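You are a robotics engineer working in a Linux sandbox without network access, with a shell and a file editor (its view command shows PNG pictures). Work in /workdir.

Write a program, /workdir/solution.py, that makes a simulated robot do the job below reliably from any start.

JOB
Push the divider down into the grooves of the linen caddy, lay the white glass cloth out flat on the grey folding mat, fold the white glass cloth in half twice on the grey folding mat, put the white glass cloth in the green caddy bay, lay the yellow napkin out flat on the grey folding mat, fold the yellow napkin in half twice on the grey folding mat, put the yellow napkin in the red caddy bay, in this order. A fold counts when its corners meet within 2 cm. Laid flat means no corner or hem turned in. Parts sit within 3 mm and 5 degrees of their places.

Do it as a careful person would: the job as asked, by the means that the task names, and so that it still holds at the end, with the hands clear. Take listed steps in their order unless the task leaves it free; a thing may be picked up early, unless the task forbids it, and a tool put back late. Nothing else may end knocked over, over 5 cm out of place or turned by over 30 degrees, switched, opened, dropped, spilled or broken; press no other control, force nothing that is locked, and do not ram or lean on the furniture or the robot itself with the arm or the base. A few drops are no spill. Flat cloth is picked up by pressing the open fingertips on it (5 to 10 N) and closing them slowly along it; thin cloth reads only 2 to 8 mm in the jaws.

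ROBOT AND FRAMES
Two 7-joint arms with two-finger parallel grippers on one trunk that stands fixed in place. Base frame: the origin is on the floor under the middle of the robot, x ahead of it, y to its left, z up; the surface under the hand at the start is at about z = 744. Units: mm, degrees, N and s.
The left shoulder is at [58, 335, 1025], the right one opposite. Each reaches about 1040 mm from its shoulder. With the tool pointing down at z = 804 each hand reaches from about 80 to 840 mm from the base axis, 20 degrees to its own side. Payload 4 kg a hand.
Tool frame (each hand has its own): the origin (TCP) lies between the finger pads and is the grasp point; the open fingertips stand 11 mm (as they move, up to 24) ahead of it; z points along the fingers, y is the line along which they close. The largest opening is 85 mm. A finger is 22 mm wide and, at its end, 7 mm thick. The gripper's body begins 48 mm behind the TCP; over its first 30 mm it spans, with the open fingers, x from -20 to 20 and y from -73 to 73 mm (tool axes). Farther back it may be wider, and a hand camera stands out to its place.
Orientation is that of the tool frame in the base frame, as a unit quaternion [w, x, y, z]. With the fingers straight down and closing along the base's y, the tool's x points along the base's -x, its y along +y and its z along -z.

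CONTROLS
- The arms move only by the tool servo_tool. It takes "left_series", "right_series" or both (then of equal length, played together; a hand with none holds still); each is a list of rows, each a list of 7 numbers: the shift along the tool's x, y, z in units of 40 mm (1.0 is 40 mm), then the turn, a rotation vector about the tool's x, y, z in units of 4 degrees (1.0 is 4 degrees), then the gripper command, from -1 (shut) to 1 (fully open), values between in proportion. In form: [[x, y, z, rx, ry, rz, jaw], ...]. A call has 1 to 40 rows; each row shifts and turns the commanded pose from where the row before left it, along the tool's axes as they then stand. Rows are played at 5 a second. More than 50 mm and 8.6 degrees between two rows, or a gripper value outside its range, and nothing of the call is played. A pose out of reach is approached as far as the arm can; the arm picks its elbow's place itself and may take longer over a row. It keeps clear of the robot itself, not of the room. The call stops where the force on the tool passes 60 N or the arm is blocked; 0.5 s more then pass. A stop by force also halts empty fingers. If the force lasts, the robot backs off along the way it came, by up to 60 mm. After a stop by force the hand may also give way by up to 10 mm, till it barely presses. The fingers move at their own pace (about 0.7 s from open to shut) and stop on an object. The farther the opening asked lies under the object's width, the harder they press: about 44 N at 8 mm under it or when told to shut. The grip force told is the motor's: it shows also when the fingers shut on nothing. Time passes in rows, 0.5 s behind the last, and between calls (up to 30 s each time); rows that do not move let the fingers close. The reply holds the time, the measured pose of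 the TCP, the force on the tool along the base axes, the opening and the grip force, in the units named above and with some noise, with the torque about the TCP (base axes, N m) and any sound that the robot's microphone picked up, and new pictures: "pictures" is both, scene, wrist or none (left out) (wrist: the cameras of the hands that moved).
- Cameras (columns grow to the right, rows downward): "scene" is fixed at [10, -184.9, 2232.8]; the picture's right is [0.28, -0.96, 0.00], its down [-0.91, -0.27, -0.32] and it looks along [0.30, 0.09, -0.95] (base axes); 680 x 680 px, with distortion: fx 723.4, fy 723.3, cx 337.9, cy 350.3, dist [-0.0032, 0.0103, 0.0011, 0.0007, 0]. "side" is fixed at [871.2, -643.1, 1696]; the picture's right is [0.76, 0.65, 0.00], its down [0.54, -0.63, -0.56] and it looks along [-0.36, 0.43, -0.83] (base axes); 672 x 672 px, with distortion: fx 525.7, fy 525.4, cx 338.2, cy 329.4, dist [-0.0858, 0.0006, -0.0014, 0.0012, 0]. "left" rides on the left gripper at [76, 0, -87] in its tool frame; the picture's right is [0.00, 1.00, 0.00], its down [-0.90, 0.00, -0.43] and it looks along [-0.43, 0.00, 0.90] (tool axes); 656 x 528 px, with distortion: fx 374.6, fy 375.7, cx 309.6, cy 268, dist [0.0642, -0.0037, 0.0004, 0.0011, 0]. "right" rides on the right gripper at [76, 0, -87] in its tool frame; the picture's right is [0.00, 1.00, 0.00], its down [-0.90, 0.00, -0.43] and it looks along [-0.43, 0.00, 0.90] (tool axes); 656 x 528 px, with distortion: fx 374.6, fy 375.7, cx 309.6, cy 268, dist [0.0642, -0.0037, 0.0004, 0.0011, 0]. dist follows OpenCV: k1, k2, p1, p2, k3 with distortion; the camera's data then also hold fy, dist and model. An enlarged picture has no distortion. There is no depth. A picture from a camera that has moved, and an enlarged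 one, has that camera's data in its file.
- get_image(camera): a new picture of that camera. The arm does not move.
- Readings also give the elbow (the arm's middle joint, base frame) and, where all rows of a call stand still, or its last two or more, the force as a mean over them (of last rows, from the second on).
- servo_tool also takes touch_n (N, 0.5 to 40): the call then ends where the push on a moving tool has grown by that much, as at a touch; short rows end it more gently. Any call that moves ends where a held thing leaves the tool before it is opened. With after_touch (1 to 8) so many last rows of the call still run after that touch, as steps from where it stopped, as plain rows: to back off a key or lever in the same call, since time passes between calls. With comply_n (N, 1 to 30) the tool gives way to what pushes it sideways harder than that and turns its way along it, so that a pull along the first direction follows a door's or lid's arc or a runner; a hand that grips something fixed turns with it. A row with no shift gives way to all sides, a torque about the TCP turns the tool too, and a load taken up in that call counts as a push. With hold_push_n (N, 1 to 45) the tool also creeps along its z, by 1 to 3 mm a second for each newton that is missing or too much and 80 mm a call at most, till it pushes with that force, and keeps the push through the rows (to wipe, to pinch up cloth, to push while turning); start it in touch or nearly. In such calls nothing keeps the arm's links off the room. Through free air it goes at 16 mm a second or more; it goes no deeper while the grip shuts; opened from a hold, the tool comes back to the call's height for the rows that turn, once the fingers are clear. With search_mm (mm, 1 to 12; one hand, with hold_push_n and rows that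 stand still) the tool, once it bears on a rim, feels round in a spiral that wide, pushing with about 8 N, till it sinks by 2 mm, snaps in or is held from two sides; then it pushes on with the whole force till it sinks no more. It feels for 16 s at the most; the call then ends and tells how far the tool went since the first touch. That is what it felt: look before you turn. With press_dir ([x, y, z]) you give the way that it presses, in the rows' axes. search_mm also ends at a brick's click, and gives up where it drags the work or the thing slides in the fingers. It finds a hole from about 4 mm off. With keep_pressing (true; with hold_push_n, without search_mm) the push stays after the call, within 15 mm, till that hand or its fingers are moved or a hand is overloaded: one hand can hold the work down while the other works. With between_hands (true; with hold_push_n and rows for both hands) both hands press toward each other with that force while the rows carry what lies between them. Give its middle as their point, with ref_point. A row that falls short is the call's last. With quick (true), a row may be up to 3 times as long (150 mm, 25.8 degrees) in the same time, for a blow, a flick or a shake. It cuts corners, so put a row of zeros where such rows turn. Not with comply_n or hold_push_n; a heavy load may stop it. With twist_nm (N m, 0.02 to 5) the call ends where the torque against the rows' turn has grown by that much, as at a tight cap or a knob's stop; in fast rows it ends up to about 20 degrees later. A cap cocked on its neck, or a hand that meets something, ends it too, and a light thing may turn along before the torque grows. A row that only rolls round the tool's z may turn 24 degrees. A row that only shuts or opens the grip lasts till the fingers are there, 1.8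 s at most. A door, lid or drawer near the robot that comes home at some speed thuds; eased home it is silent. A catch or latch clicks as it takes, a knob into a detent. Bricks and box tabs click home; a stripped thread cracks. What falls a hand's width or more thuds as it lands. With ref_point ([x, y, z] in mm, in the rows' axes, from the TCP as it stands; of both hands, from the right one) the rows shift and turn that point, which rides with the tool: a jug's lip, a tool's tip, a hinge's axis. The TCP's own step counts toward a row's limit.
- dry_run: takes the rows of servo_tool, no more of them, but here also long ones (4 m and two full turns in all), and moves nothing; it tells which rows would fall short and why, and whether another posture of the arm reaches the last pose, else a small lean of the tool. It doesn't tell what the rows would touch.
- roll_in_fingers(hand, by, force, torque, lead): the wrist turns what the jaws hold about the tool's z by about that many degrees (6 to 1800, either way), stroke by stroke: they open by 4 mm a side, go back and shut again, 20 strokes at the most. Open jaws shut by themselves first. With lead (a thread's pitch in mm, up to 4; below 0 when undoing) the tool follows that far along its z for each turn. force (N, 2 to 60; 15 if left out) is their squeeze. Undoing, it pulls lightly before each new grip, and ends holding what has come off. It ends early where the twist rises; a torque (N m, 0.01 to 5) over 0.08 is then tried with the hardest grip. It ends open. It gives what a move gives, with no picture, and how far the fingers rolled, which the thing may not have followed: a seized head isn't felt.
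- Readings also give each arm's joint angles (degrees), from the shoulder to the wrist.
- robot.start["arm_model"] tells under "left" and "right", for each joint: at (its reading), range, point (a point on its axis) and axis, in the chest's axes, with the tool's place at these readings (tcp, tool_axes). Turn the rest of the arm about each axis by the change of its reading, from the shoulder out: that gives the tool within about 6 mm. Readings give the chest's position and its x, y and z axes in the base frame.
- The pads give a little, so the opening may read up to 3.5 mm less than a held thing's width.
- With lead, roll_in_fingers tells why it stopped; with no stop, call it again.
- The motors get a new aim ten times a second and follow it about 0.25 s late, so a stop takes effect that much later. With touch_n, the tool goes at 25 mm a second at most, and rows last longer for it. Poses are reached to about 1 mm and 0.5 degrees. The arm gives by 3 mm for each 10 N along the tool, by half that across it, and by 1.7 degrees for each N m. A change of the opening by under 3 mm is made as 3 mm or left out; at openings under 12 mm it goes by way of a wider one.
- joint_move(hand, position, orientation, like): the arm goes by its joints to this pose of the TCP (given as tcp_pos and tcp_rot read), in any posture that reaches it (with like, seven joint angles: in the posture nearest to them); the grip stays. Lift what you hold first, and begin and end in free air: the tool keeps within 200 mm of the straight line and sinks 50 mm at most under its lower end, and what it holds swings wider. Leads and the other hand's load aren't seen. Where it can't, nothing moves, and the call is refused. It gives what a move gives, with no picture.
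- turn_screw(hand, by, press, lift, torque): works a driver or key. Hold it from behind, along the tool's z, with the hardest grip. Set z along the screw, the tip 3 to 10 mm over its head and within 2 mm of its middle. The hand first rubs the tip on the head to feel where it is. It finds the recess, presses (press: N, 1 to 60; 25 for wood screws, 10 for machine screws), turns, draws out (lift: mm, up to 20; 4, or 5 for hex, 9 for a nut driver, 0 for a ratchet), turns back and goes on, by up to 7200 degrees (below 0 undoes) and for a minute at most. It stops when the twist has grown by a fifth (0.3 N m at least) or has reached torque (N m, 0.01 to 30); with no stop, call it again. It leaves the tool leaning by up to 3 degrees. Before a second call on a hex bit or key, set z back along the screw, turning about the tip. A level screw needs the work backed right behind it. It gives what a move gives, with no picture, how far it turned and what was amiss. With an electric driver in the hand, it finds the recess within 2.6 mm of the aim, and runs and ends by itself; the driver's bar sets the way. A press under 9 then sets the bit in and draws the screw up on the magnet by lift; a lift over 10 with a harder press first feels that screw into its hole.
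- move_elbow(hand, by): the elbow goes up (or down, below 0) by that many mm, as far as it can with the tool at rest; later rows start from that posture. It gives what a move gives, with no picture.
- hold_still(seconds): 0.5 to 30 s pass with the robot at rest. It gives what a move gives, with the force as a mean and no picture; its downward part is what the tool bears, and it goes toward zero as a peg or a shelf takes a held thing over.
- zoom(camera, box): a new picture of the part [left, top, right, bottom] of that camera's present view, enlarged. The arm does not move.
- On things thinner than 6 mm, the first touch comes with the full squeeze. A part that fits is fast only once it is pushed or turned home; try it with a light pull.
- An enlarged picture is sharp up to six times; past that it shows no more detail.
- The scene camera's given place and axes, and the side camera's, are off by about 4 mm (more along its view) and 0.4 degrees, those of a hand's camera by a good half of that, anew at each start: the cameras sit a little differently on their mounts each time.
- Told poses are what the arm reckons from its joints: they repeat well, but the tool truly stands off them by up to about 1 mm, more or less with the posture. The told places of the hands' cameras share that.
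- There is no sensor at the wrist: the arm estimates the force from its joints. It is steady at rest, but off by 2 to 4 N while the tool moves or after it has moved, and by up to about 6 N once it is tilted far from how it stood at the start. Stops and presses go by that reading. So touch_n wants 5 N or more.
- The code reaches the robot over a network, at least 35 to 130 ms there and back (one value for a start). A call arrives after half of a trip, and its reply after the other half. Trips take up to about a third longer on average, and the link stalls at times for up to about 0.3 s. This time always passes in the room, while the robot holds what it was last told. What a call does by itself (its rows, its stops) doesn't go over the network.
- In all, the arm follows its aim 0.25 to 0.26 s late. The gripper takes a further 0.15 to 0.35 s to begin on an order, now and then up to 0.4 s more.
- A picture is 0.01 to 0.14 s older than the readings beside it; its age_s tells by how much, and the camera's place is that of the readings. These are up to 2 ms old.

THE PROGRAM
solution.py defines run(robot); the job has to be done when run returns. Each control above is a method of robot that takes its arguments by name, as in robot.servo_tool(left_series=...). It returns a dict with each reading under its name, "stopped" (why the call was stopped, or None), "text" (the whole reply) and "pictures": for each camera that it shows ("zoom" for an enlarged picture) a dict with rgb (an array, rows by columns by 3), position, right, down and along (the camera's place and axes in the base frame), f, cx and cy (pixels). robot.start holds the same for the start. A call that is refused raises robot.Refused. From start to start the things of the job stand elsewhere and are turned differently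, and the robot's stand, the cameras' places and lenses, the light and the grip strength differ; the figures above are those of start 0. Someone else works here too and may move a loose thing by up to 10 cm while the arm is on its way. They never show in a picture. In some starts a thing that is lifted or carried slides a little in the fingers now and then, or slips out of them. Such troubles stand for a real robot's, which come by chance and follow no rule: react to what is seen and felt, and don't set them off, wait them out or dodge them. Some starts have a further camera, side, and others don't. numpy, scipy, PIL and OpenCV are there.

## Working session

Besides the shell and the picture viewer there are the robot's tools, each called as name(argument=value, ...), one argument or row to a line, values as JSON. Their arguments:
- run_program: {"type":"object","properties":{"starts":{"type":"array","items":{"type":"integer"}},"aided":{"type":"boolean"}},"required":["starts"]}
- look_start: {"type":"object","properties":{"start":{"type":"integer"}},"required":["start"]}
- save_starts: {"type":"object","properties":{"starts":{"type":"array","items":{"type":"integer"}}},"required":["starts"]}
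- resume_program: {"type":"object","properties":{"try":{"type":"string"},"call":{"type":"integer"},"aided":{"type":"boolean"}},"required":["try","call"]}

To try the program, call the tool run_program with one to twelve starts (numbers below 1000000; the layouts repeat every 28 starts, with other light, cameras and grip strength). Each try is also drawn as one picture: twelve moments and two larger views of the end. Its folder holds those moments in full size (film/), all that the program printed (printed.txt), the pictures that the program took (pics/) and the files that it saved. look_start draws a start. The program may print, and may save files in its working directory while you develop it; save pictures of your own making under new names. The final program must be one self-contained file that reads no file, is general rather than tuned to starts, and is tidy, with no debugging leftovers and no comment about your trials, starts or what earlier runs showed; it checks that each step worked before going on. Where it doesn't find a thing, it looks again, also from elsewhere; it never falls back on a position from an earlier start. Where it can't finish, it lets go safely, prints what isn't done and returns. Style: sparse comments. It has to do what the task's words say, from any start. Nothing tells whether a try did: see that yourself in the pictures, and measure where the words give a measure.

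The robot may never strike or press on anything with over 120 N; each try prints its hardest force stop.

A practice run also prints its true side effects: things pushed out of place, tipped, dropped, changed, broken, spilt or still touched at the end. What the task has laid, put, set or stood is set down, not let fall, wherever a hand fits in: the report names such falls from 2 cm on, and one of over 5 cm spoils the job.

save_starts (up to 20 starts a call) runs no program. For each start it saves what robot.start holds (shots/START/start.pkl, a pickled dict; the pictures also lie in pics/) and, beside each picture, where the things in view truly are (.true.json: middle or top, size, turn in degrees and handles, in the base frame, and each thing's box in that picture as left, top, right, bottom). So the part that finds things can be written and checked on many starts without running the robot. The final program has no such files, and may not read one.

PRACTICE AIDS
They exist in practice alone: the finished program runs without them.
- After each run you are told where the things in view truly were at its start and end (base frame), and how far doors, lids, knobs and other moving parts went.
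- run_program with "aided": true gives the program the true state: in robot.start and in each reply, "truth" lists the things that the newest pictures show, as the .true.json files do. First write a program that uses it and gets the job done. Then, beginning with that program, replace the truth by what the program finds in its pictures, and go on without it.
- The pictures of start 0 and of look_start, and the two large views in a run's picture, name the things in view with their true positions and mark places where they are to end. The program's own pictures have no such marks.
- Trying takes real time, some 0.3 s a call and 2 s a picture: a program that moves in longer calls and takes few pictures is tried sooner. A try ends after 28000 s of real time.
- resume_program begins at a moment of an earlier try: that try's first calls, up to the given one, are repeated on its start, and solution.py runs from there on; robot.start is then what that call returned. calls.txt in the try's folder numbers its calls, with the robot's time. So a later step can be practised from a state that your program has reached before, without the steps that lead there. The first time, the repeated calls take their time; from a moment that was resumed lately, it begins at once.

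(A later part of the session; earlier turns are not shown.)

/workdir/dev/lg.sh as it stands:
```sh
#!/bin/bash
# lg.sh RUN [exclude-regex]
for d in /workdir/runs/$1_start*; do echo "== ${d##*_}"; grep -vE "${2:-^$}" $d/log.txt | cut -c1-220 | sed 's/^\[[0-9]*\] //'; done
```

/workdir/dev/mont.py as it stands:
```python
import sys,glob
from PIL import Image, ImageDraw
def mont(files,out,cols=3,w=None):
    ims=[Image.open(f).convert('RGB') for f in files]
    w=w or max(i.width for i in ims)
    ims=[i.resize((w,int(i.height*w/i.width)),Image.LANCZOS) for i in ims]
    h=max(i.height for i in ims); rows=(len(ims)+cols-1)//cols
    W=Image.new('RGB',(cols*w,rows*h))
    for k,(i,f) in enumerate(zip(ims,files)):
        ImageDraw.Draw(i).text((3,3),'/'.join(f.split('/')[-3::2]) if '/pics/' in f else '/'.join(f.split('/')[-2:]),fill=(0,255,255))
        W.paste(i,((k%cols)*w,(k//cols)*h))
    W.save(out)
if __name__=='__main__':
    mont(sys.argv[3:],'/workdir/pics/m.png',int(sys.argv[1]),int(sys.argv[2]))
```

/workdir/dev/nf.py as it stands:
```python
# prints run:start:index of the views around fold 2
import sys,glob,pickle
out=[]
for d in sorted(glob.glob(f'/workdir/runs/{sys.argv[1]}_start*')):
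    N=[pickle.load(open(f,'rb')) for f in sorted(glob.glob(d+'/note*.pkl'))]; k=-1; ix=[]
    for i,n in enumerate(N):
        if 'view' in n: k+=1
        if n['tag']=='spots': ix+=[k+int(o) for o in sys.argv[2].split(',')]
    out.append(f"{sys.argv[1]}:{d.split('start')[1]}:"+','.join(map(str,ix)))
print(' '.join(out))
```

```bash
cd /workdir && python3 dev/np.py 6 330 130 $(python3 dev/nf.py 046 1) && dev/lg.sh 046 'caddy|err \[|flat\?|drag' | grep -E "==|spots|SPREAD|pinch|hang" | head -150
```

```text
== start12
  pinch [(4.0, 5.9, 742), (2.8, 7.8, 742)]
  hang [(2.4, 28.6), (2.8, 7.2)] [[-14, 136, 272], [-11, -140, 270], [47, -177, 74], [28, 178, 74]]
  pinch [(2.8, 7.1, 745), (2.8, 8.7, 746)]
  hang [(2.8, 6.9), (2.8, 8.6)] [[-25, 185, 71], [-24, -158, 70], [13, -142, 270], [11, 140, 268]]
  pinch [(2.8, 7.9, 745), (2.8, 5.3, 746)]
  hang [(2.8, 7.7), (2.8, 5.9)]
white spots gapL [-4, 6] gapR [3, 16] len 348 357 [[-48, -182, 1], [-114, 169, 1]] 762.0 0.54 t 194 [[116, 2], [-19, 2]]
  pinch [(4.0, 9.3, 746), (2.4, 9.9, 746)]
  hang [(2.4, 4.9), (2.4, 9.6)]
white see a [2, -15, 5, 8] b [-6, -6, 10, 1] SPREAD 25 at [-98, 88, 2] 781.0 0.28 t 245
white see a [1, -15, 6, 7] b [-4, -8, 10, 2] SPREAD 27 at [-101, 88, 2] 779.0 0.28 t 264
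white see a [-11, -9, 10, 10] b [-1, -9, 9, 1] SPREAD 26 at [-101, 82, 4] 777.0 0.28 t 276
  pinch [(6.4, 8.1, 748)]
white gripped a [-9, -11, 10, 10] b [4, -11, 7, 0] SPREAD 28 at [-103, 76, 3] 777.0 0.27 t 298
white gate a [-13, -12, 14, 12] b [9, -8, 3, -4] SPREAD 28 at [-98, -74, 2] 819.0 0.25 t 302
white down a [-29, -16, 23, 22] b [28, -4, -8, -15] SPREAD 67 at [-102, -288, 6] 780.0 0.27 t 306
white see a [-34, -15, 25, 25] b [22, -7, -4, -10] SPREAD 67 at [-102, -287, 6] 780.0 0.27 t 315
  pinch [(2.8, 3.2, 741), (3.2, 2.7, 741)]
  hang [(2.0, 29.1), (2.0, 28.7)] [[-12, 112, 290], [-11, -106, 291], [17, -150, 61], [43, 147, 69]]
  pinch [(2.4, 8.6, 745), (3.2, 3.6, 745)]
  hang [(2.0, 9.1), (2.0, 29.1)]
yellow spots gapL [5, 1] gapR [3, 13] len 291 303 [[-55, -162, 1], [-129, 132, 1]] 758.0 0.53 t 428 [[128, 4], [-10, 4]]
  pinch [(2.0, 5.2, 746), (2.0, 6.3, 745)]
  hang [(2.0, 4.9), (2.0, 6.0)]
yellow see a [2, -3, -1, 2] b [7, -2, -7, 3] SPREAD 14 at [-111, 68, 1] 764.0 0.27 t 476
yellow see a [8, -6, -3, 1] b [0, 2, -3, 2] SPREAD 14 at [-108, 72, 2] 762.0 0.27 t 495
yellow see a [1, -4, -1, 4] b [4, 0, -5, 0] SPREAD 9 at [-109, 69, 2] 767.0 0.26 t 507
  pinch [(6.4, 15.4, 747)]
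yellow gripped a [-22, 5, 7, 10] b [16, -3, -9, -4] SPREAD 39 at [-110, 60, 1] 775.0 0.25 t 527
yellow gate a [-49, 10, 18, 21] b [-11, 4, 2, 5] SPREAD 72 at [39, -177, 2] 820.0 0.22 t 532
yellow down a [-34, 1, 14, 19] b [19, 1, -10, -10] SPREAD 61 at [92, -312, 4] 779.0 0.27 t 536
yellow see a [-39, 1, 16, 22] b [7, 2, -5, -3] SPREAD 62 at [94, -315, 4] 772.0 0.28 t 545
== start14
  pinch [(3.1, 9.7, 742), (2.7, 13.7, 742)]
  hang [(2.3, 7.9), (2.7, 13.9)] [[-13, 136, 272], [-5, -134, 266], [36, -182, 74], [26, 175, 79]]
  pinch [(2.7, 8.1, 746), (2.7, 9.5, 746)]
  hang [(2.7, 7.9), (2.7, 10.2)] [[-15, 183, 71], [-25, -158, 66], [9, -141, 269], [10, 140, 268]]
  pinch [(3.1, 5.5, 746), (2.7, 13.2, 746)]
  hang [(2.7, 4.5), (2.3, 13.1)]
white spots gapL [2, 5] gapR [4, 12] len 350 358 [[-69, -173, 1], [-152, 175, 1]] 760.0 0.53 t 187 [[119, 3], [-14, 3]]
  pinch [(2.3, 4.7, 746), (2.1, 32.8, 746)]
  hang [(2.3, 4.4), (2.1, 32.9)]
white see a [0, -4, 1, 3] b [6, 0, -3, -2] SPREAD 9 at [-135, 110, 3] 767.0 0.27 t 232
  pinch [(4.8, 7.0, 747)]
white gripped a [-17, 2, 7, 8] b [15, -4, -6, -5] SPREAD 33 at [-137, 103, 4] 769.0 0.27 t 258
white gate a [-37, 9, 14, 15] b [41, -10, -15, -16] SPREAD 76 at [-137, -74, 3] 825.0 0.25 t 263
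white down a [-42, 7, 17, 17] b [43, -9, -15, -19] SPREAD 85 at [-148, -293, 8] 784.0 0.28 t 267
white see a [-43, 6, 17, 19] b [33, -7, -12, -15] SPREAD 79 at [-147, -289, 7] 781.0 0.29 t 276
  pinch [(3.6, 3.0, 741), (2.1, 32.4, 741)]
  hang [(2.1, 31.8), (2.1, 32.4)] [[-8, 109, 284], [-5, -106, 285], [9, -148, 66], [36, 150, 77]]
  pinch [(2.7, 4.8, 745), (2.1, 32.7, 745)]
  hang [(2.3, 3.6), (2.1, 32.9)]
yellow spots gapL [6, 2] gapR [-1, 10] len 293 302 [[-70, -149, 1], [-150, 142, 1]] 759.0 0.53 t 376 [[128, 5], [-12, 4]]
  pinch [(3.1, 5.4, 746), (2.3, 4.4, 745)]
  hang [(1.7, 1.7), (2.3, 3.1)]
yellow see a [2, -1, 1, -2] b [1, -15, -4, 18] SPREAD 33 at [-143, 74, 1] 774.0 0.28 t 421
yellow see a [10, -12, -4, 6] b [-10, 3, 1, 6] SPREAD 26 at [-130, 89, 1] 772.0 0.27 t 440
yellow see a [10, -12, -3, 5] b [-6, -2, 1, 8] SPREAD 22 at [-134, 87, 1] 771.0 0.28 t 451
yellow see a [2, -7, 0, 5] b [-5, -2, 0, 7] SPREAD 15 at [-133, 83, 2] 772.0 0.27 t 463
  pinch [(1.7, 33.6, 746)]
yellow gripped a [-10, -3, 4, 8] b [-5, -3, 0, 8] SPREAD 22 at [-133, 79, 2] 778.0 0.26 t 484
yellow gate a [-20, 1, 8, 10] b [-8, -3, 1, 10] SPREAD 35 at [8, -152, 2] 823.0 0.22 t 488
yellow down a [-21, -7, 11, 17] b [12, -2, -9, -1] SPREAD 40 at [51, -305, 4] 780.0 0.27 t 492
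yellow see a [-20, -7, 12, 16] b [9, -4, -7, 2] SPREAD 37 at [51, -304, 5] 773.0 0.28 t 501
== start16
  pinch [(2.7, 12.7, 742), (4.2, 3.7, 742)]
  hang [(2.7, 13.0), (2.3, 31.1)] [[-15, 134, 265], [-12, -139, 270], [22, -185, 74], [16, 170, 74]]
  pinch [(3.0, 4.2, 746), (2.7, 12.3, 746)]
  hang [(2.7, 3.7), (2.7, 11.9)]
white spots gapL [5, 8] gapR [4, 14] len 353 358 [[-33, -195, 1], [-119, 153, 1]] 761.0 0.53 t 136 [[118, 3], [-14, 4]]
  pinch [(2.3, 4.5, 746), (2.3, 11.4, 746)]
  hang [(2.3, 5.6), (2.3, 11.5)]
white see a [8, -9, -1, 2] b [7, -1, -5, -1] SPREAD 19 at [-92, 44, 2] 767.0 0.27 t 181
white see a [10, -10, -2, 1] b [2, 1, -3, 0] SPREAD 20 at [-91, 45, 2] 768.0 0.27 t 200
white see a [2, -3, 1, 0] b [6, 0, -4, -1] SPREAD 10 at [-90, 39, 3] 766.0 0.27 t 212
white see a [7, -6, 0, -1] b [4, 1, -4, -1] SPREAD 13 at [-90, 41, 3] 764.0 0.27 t 224
  pinch [(5.3, 8.1, 749)]
white gripped a [-18, 3, 8, 8] b [17, -2, -8, -7] SPREAD 36 at [-91, 32, 3] 785.0 0.26 t 244
white gate a [-16, 5, 6, 5] b [29, -4, -11, -14] SPREAD 48 at [-75, -73, 3] 822.0 0.24 t 248
white down a [-24, 5, 9, 9] b [37, -5, -14, -18] SPREAD 64 at [-112, -291, 6] 791.0 0.27 t 253
white see a [-28, 5, 11, 13] b [27, -4, -10, -14] SPREAD 58 at [-112, -289, 5] 774.0 0.28 t 261
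  pinch [(2.7, 3.9, 741), (2.7, 3.0, 741)]
  hang [(1.9, 30.7), (1.9, 31.0)] [[-13, 109, 289], [-14, -106, 288], [19, -150, 62], [43, 146, 71]]
  pinch [(3.0, 3.0, 745), (1.9, 30.6, 745)]
  hang [(1.9, 31.0), (1.9, 31.3)]
yellow spots gapL [7, 0] gapR [0, 9] len 293 302 [[-53, -165, 1], [-119, 130, 1]] 760.0 0.53 t 368 [[129, 4], [-11, 6]]
  pinch [(4.6, 8.3, 746), (1.9, 9.7, 745)]
  hang [(1.9, 30.6), (1.9, 9.1)]
yellow see a [13, -18, 0, 5] b [5, -10, -7, 12] SPREAD 34 at [-87, 48, 1] 780.0 0.28 t 413
yellow see a [19, -23, -5, 9] b [-1, -3, 0, 4] SPREAD 42 at [-82, 55, 1] 781.0 0.27 t 432
yellow see a [10, -20, -2, 12] b [4, -5, -1, 3] SPREAD 33 at [-83, 52, 1] 781.0 0.27 t 444
yellow see a [18, -23, -5, 10] b [-1, -3, 1, 2] SPREAD 41 at [-81, 55, 1] 781.0 0.27 t 456
  pinch [(7.2, 16.9, 746)]
yellow gripped a [5, -17, -1, 13] b [13, -8, -3, -1] SPREAD 31 at [-86, 45, 1] 784.0 0.24 t 474
yellow gate a [-24, -10, 10, 24] b [4, -12, 0, 8] SPREAD 47 at [43, -193, 1] 822.0 0.22 t 479
yellow down a [-11, -40, 17, 34] b [23, 20, -19, -25] SPREAD 87 at [74, -325, 4] 782.0 0.27 t 483
yellow see a [-16, -45, 22, 40] b [20, 5, -12, -12] SPREAD 87 at [73, -325, 4] 776.0 0.29 t 491
== start18
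  pinch [(3.2, 5.6, 742), (2.8, 6.5, 741)]
  hang [(2.8, 4.0), (2.8, 6.7)] [[-12, 142, 271], [-8, -138, 272], [34, -185, 74], [24, 169, 72]]
  pinch [(3.2, 5.0, 746), (2.8, 10.4, 746)]
  hang [(2.5, 41.7), (2.8, 10.0)]
white spots gapL [-4, 5] gapR [2, 18] len 347 360 [[-52, -183, 1], [-121, 170, 1]] 763.0 0.54 t 141 [[117, 1], [-20, 1]]
  pinch [(3.5, 10.6, 747), (2.5, 7.8, 745)]
  hang [(3.5, 10.1), (2.5, 8.1)]
white see a [9, -34, 12, 13] b [3, -23, 7, 13] SPREAD 59 at [-79, 38, 2] 770.0 0.27 t 187
white see a [10, -38, 13, 16] b [-1, -12, 4, 9] SPREAD 58 at [-67, 47, 2] 769.0 0.28 t 207
white see a [12, -41, 13, 16] b [-3, -8, 4, 7] SPREAD 59 at [-63, 51, 2] 769.0 0.28 t 218
white see a [9, -39, 13, 17] b [-4, -8, 5, 7] SPREAD 58 at [-61, 41, 3] 771.0 0.27 t 231
  pinch [(5.2, 30.9, 748)]
white gripped a [9, -40, 14, 17] b [-1, -9, 4, 6] SPREAD 59 at [-62, 41, 2] 773.0 0.26 t 244
white gate a [-7, -24, 14, 17] b [3, -14, 5, 7] SPREAD 46 at [-63, -56, 2] 820.0 0.26 t 247
white down a [-2, -27, 15, 14] b [10, 21, -17, -14] SPREAD 73 at [-26, -268, 28] 797.0 0.26 t 251
white see a [-6, -31, 19, 18] b [9, 19, -15, -13] SPREAD 74 at [-26, -271, 26] 793.0 0.27 t 260
  pinch [(2.0, 41.9, 742), (2.5, 7.2, 741)]
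  hang [(2.0, 41.6), (2.5, 7.3)] [[-11, 108, 288], [-8, -106, 289], [14, -151, 62], [12, 145, 70]]
  pinch [(2.0, 41.6, 746), (2.0, 14.2, 745)]
  hang [(2.0, 41.4), (2.0, 13.9)]
yellow spots gapL [5, -1] gapR [-3, 11] len 291 303 [[-58, -160, 2], [-130, 134, 1]] 759.0 0.53 t 372 [[129, 4], [-12, 5]]
  pinch [(2.0, 12.9, 746), (1.5, 42.0, 745)]
  hang [(2.0, 12.8), (1.5, 41.4)]
yellow see a [3, -1, -2, 1] b [-17, -2, 13, 6] SPREAD 31 at [-97, 49, 2] 785.0 0.26 t 417
yellow see a [2, -1, -1, 0] b [-8, -6, 8, 6] SPREAD 17 at [-101, 47, 2] 784.0 0.27 t 436
  pinch [(2.0, 13.0, 746)]
yellow gripped a [-14, 6, 4, 4] b [-6, -5, 10, 1] SPREAD 25 at [-98, 41, 2] 781.0 0.24 t 454
yellow gate a [-18, 4, 9, 5] b [-7, 0, 13, -6] SPREAD 35 at [-53, -84, 4] 828.0 0.21 t 457
yellow down a [-13, -3, 10, 6] b [-9, -7, 20, -4] SPREAD 38 at [-5, -483, 8] 791.0 0.23 t 465
yellow see a [-11, -4, 7, 8] b [-11, -7, 22, -4] SPREAD 38 at [-6, -482, 7] 787.0 0.25 t 474
== start3
  pinch [(3.3, 9.2, 742), (2.6, 11.5, 742)]
  hang [(2.6, 7.2), (2.6, 10.6)] [[-16, 135, 270], [-7, -134, 264], [43, -182, 76], [24, 172, 74]]
  pinch [(4.3, 4.4, 746), (2.6, 5.6, 746)]
  hang [(2.3, 36.2), (2.6, 4.3)]
white spots gapL [-5, 6] gapR [3, 17] len 349 360 [[-68, -167, 1], [-137, 186, 1]] 762.0 0.54 t 153 [[117, 4], [-19, 4]]
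  pinch [(2.0, 35.9, 747), (2.3, 14.2, 746)]
  hang [(2.0, 36.0), (2.3, 13.5)]
white see a [-1, -21, 11, 12] b [-4, -3, 12, -6] SPREAD 36 at [-112, 106, 5] 786.0 0.26 t 201
white see a [-1, -21, 11, 12] b [-4, -3, 12, -6] SPREAD 36 at [-112, 106, 5] 786.0 0.26 t 202
white see a [0, -27, 13, 14] b [-1, -6, 11, -4] SPREAD 43 at [-118, 104, 2] 789.0 0.27 t 222
white see a [-11, -22, 17, 16] b [0, -7, 11, -5] SPREAD 42 at [-117, 99, 4] 786.0 0.27 t 235
white see a [-18, -18, 22, 15] b [3, -8, 9, -5] SPREAD 43 at [-118, 94, 4] 787.0 0.27 t 247
  pinch [(7.9, 18.9, 746)]
white gripped a [-18, -18, 20, 15] b [2, -8, 10, -4] SPREAD 42 at [-116, 90, 4] 788.0 0.26 t 268
white gate a [-25, -13, 20, 18] b [-3, -12, 16, 0] SPREAD 50 at [43, -149, 4] 814.0 0.24 t 274
white down a [-27, -5, 18, 13] b [22, -1, -4, -16] SPREAD 55 at [98, -292, 10] 791.0 0.28 t 278
white see a [-31, -4, 18, 18] b [11, -3, 3, -11] SPREAD 53 at [99, -291, 10] 789.0 0.29 t 288
  pinch [(2.3, 5.1, 741), (2.0, 35.8, 742)]
  hang [(2.3, 5.2), (2.0, 35.7)] [[-5, 105, 285], [-7, -109, 286], [10, -148, 63], [32, 150, 74]]
  pinch [(2.3, 9.9, 745), (2.6, 4.7, 745)]
```

View /workdir/pics/m.png

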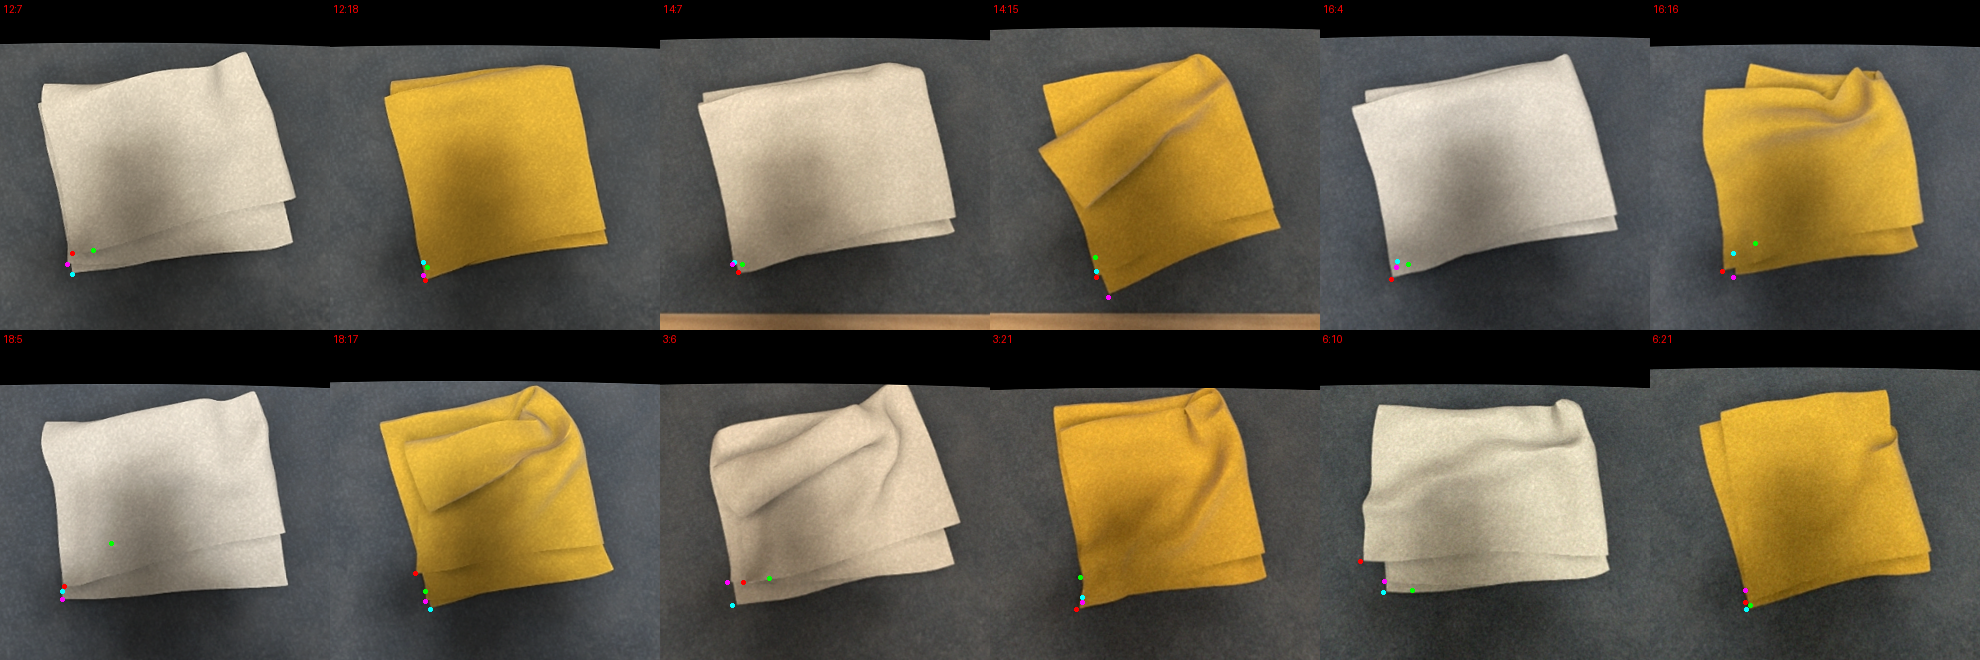

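```bash
cd /workdir && cat dev/e30.py; ls runs | grep 036; ls runs/036_start*/pics | head -40; dev/lg.sh 036 | head -90
```

```text
def run(robot):
    b = Arms(robot); k = startno() // 28 % 6; name = 'white'
    mat = np.array(thing(b, 'mat')['top'])
    b.unwind()
    fold1x(b, name, mat, 280, 56)
    C = corners(b, name); v = unit(flat(C[0] + C[3] - C[1] - C[2])); u = np.cross(UP, v)
    if k % 2:
        l = ((C[0] - C[3]) @ v + (C[1] - C[2]) @ v) / 2
        slide(b, {'left': (C[0] - v * 40 - u * 55, -v * l * 1.3), 'right': (C[1] + v * 40 - u * 55, -v * l * 1.3)})
        gaps(b, name, 'slid'); C = corners(b, name)
    look(b, mat + Y * 100)
    c = at(C.mean(0), 742); top = at((C[0] + C[1]) / 2, 742) - u * 7
    E = c + u * ((top - c) @ u - [12, 12, 4, 4, 4, 4][k]); S = c - u * (132 - 20) - v * 4 + UP * 6
    log('  E', I(E - mat))
    fl = leaned(upright(heading(u) + 180), u, 3); fr = leaned(upright(heading(-u) + 180), -u, 6)
    pinch_any(b, {'left': (E, E, fl, 46), 'right': (S, S, fr, 46)}, 8, pics=True)
    b.call('get_image', camera='left')
    v, u = drape2(b, name, mat - Y * 60 - X * 20, heading(u), 30, -1)
    report2(b, name, 'FOLD2', v, -u)
    look(b, mat)
036_start11
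036_start123
036_start151
036_start39
036_start67
036_start95
runs/036_start11/pics:
000_left.json
000_left.png
000_right.json
000_right.png
000_scene.json
000_scene.png
000_side.json
000_side.png
022_right.json
022_right.png
024_left.json
024_left.png
024_right.json
024_right.png
030_left.json
030_left.png
041_right.json
041_right.png

runs/036_start123/pics:
000_left.json
000_left.png
000_right.json
000_right.png
000_scene.json
000_scene.png
000_side.json
000_side.png
022_right.json
022_right.png
024_left.json
024_left.png
024_right.json
024_right.png
030_left.json
030_left.png
041_right.json
041_right.png

== start11
  err [[0, 0, 0], [-1, 0, 0]]
  pinch [(2.7, 6.5, 742), (2.7, 5.6, 742)] 758.0
  hang [(2.7, 6.5), (2.7, 5.4)] None [[141, 307, 147], [-181, 307, 147]]
FOLD1 L [3, 16] R [8, 15] [278, 154, 741] [639, 152, 741] 760.0
   [[170, 250, -3], [-192, 257, -2], [-207, 249, -3], [154, 247, -3]]
  E [-19, 235, -2]
  err [[0, 0, 0], [0, 0, 0]]
  pinch [(4.1, 27.1, 743), (2.7, 26.8, 747)] 771.0
  hang s [15, -12, -2, 13] b [-66, -77, -70, -58] z [32, 54, 33, 30] [(4.1, 26.6), (1.9, 26.8)]
FOLD2 a [-1, -10, 8, 4] b [0, 9, 3, -12] spread 24 [745, 749, 745, 746] 768.0 0.28
== start123
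  err [[0, 0, 0], [0, 1, 1]]
  pinch [(3.6, 4.6, 742), (2.8, 7.5, 742)] 758.0
  hang [(2.8, 3.7), (2.8, 7.3)] None [[140, 306, 147], [-180, 306, 149]]
FOLD1 L [3, 17] R [4, 14] [279, 154, 741] [638, 153, 741] 758.0
   [[170, 251, -3], [-192, 253, -1], [-206, 249, -3], [153, 248, -3]]
  E [-19, 241, -2]
  err [[1, 0, 0], [0, -1, 0]]
  pinch [(4.0, 27.3, 743), (2.4, 8.4, 747)] 767.0
  hang s [22, -9, -5, 4] b [-59, -59, -55, -47] z [32, 51, 28, 39] [(3.6, 26.4), (2.4, 7.5)]
FOLD2 a [1, -12, 9, 3] b [1, 8, 9, -17] spread 29 [745, 748, 745, 746] 775.0 0.28
== start151
  err [[0, 0, -1], [0, 1, 1]]
  pinch [(3.2, 4.3, 742), (2.7, 4.7, 741)] 758.0
  hang [(2.7, 3.1), (2.7, 4.4)] None [[140, 307, 148], [-180, 305, 146]]
FOLD1 L [2, 14] R [5, 14] [278, 153, 741] [640, 154, 741] 759.0
   [[169, 251, -3], [-193, 253, -1], [-207, 248, -3], [155, 249, -3]]
slid L [6, 2] R [1, 1] [277, 153, 741] [638, 154, 741] 767.0
  E [-27, 241, -2]
  err [[0, 1, 0], [0, 0, 0]]
  pinch [(6.0, 10.6, 743), (3.6, 21.7, 747)] 772.0
  hang s [11, -9, -5, 7] b [-68, -59, -63, -54] z [30, 35, 28, 28] [(4.8, 21.7), (2.0, 22.1)]
FOLD2 a [-6, 1, 5, 0] b [12, -1, -1, -11] spread 24 [745, 749, 745, 745] 766.0 0.28
== start39
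  err [[0, 0, 0], [0, 0, 0]]
  pinch [(2.7, 10.6, 741), (2.3, 23.3, 742)] 758.0
  hang [(2.7, 10.0), (2.3, 23.3)] None [[140, 307, 150], [-181, 305, 148]]
FOLD1 L [4, 16] R [7, 14] [279, 152, 741] [639, 153, 741] 760.0
   [[170, 252, -3], [-192, 254, -2], [-206, 247, -3], [154, 248, -3]]
slid L [5, -1] R [4, -1] [277, 152, 741] [638, 153, 741] 774.0
  E [-28, 233, -2]
  err [[-1, 0, 0], [0, 0, 0]]
  pinch [(8.4, 17.0, 745), (8.4, 22.3, 748)] 772.0
  hang s [13, -9, -1, 6] b [-82, -41, -32, -63] z [38, 35, 29, 27] [(4.6, 23.0), (3.0, 22.9)]
FOLD2 a [-14, 3, 8, 3] b [29, -10, -19, 0] spread 51 [746, 749, 746, 745] 763.0 0.3
== start67
  err [[0, -1, 0], [0, 0, 0]]
  pinch [(3.1, 4.5, 742), (2.8, 9.8, 742)] 758.0
  hang [(2.8, 3.8), (2.8, 10.0)] None [[140, 306, 147], [-181, 306, 147]]
FOLD1 L [3, 14] R [6, 14] [277, 150, 741] [638, 154, 741] 760.0
   [[167, 252, -3], [-194, 251, -2], [-208, 245, -3], [153, 249, -3]]
  E [-20, 240, -2]
  err [[0, 0, 0], [0, 0, 1]]
  pinch [(4.3, 11.0, 743), (2.5, 6.2, 747)] 772.0
  hang s [16, -10, 0, 14] b [-66, -79, -60, -68] z [31, 51, 27, 30] [(4.0, 10.2), (2.5, 5.7)]
FOLD2 a [-2, -11, 10, 3] b [0, 10, -8, -3] spread 28 [745, 746, 748, 746] 778.0 0.28
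== start95
  err [[-1, -1, 0], [0, 0, -1]]
  pinch [(3.1, 5.8, 741), (2.9, 11.7, 741)] 758.0
  hang [(2.9, 3.5), (2.9, 11.4)] None [[140, 306, 147], [-181, 306, 149]]
FOLD1 L [4, 14] R [7, 14] [277, 149, 741] [638, 154, 741] 760.0
   [[167, 253, -3], [-194, 251, -2], [-208, 244, -3], [153, 249, -3]]
slid L [6, 3] R [6, 2] [274, 148, 741] [634, 155, 741] 765.0
  E [-30, 241, -2]
  err [[0, 0, 0], [-1, 1, 1]]
  pinch [(4.8, 23.2, 742), (3.6, 12.4, 747)] 782.0
  hang s [18, -7, -2, 1] b [-68, -56, -60, -64] z [33, 36, 28, 31] [(4.8, 22.1), (2.4, 7.7)]
FOLD2 a [-6, 2, 7, -3] b [11, -2, -4, -5] spread 20 [745, 750, 747, 746] 775.0 0.28
```

```bash
cd /workdir && cat dev/b29.py | head -220; cat dev/pm.py
```

```text
def held_pair(b, u0):
    """Returns f(middle, heading of the line, opening) -> poses, keeping the hands' present relation."""
    T = {h: flat(b.tip(h)) for h in HANDS}; c = (T['left'] + T['right']) / 2; R = {h: b.frame(h) for h in HANDS}
    def poses(m, u, opening=SHUT):
        Z = turned(UP, u - u0)
        return {h: (m + Z @ (T[h] - c) - TIP * (Z @ R[h])[:, 2], Z @ R[h], opening) for h in HANDS}
    return c, poses

def fold1x(b, name, mat, L, off, w=46, z=742):
    C = corners(b, name); u = unit(flat(C[3] - C[2]))
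    P = dict(left=C[3] + unit(flat(C[0] - C[3])) * (L / 2 - 3) - u * 19, right=C[2] + unit(flat(C[1] - C[2])) * L / 2 + u * 19)
    u = unit(flat(P['left'] - P['right'])); f = upright(heading(u) + 180)
    pinch_any(b, {h: (at(P[h], z), at(P[h], z), f, w) for h in HANDS}, 8)
    c, poses = held_pair(b, heading(u)); hang = L / 2 - w / 2; length = L / 2 + 10; v = -Y
    land = mat + Y * (215 + off) - X * 20
    play(b, [poses(at(c, 745 + hang + 25), heading(u))], step=20)
    r = play(b, [poses(at(land - v * 35, 745 + hang + 30), 0)], step=20, turn=4)
    log('  hang', grips(b), r['stopped'], [I(b.tip(h) - mat) for h in HANDS])
    play(b, [poses(at(land + v * 25, 745 + hang - 20), 0), poses(at(land + v * (length - 45), 773), 0), poses(at(land + v * (length - 15), 755), 0)], step=15)
    b.move({h: (b.place(h) + v * 15, None, 32) for h in HANDS}, step=5)
    b.shift(HANDS, v * 30, step=10); b.shift(HANDS, UP * 50)
    gaps(b, name, 'FOLD1'); log('  ', I(corners(b, name) - mat))

def drape2(b, name, end, u0, u1, sign, half=180):
    c, poses = held_pair(b, u0); v = toward(u1 + sign * 90); k = half - 180
    def go(points, **kw):
        r = play(b, [poses(at(end + v * (s - 250 - k), 745 + z), u1) for s, z in points], **kw)
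        if r['stopped']: log('STOP', r['stopped'])
    play(b, [poses(at(c, 745 + 197 + k), u0)], step=18)
    go([(-25, 197 + k)], step=18, turn=4)
    C = corners(b, name); m = (b.tip('left') + b.tip('right')) / 2; u = unit(flat(b.tip('left') - b.tip('right')))
    log('  hang s', I((C - m) @ v), 'b', I((C - m) @ -u), 'z', I(C[:, 2] - 745), grips(b))
    go([(0, 165 + k), (45, 158 + k), (225 + k, 28), (250 + k, 10)], step=14)
    b.grip(HANDS, 26); b.move({h: (b.place(h) + u * SIDE[h] * 28 + UP * 10,) for h in HANDS}, step=10); b.shift(HANDS, UP * 50)
    return v, u
# pm.py RUN COLS WIDTH start:idx,idx ... (idx into the sorted list of non-initial pictures)
import sys,glob
sys.path.insert(0,'/workdir/dev')
from mont import mont
run,cols,w=sys.argv[1],int(sys.argv[2]),int(sys.argv[3]); files=[]
for a in sys.argv[4:]:
    s,ix=a.split(':')
    fs=[f for f in sorted(glob.glob(f'/workdir/runs/{run}_start{s}/pics/*.png')) if '/000_' not in f]
    files+=[fs[int(i)] for i in ix.split(',') if -len(fs)<=int(i)<len(fs)] if ix else fs
mont(files,'/workdir/pics/m.png',cols,w)
```

```bash
cd /workdir && python3 dev/pm.py 036 6 330 11:-1 123:-1 151:-1 39:-1 67:-1 95:-1 11:-2 123:-2 151:-2 39:-2 67:-2 95:-2; cp pics/m.png pics/m1.png; ls runs | grep 037; python3 dev/pm.py 037 6 330 $(for d in runs/037_start*; do echo ${d##*start}:; done)
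```

```text
037_start11
037_start123
037_start151
037_start39
037_start67
037_start95
```

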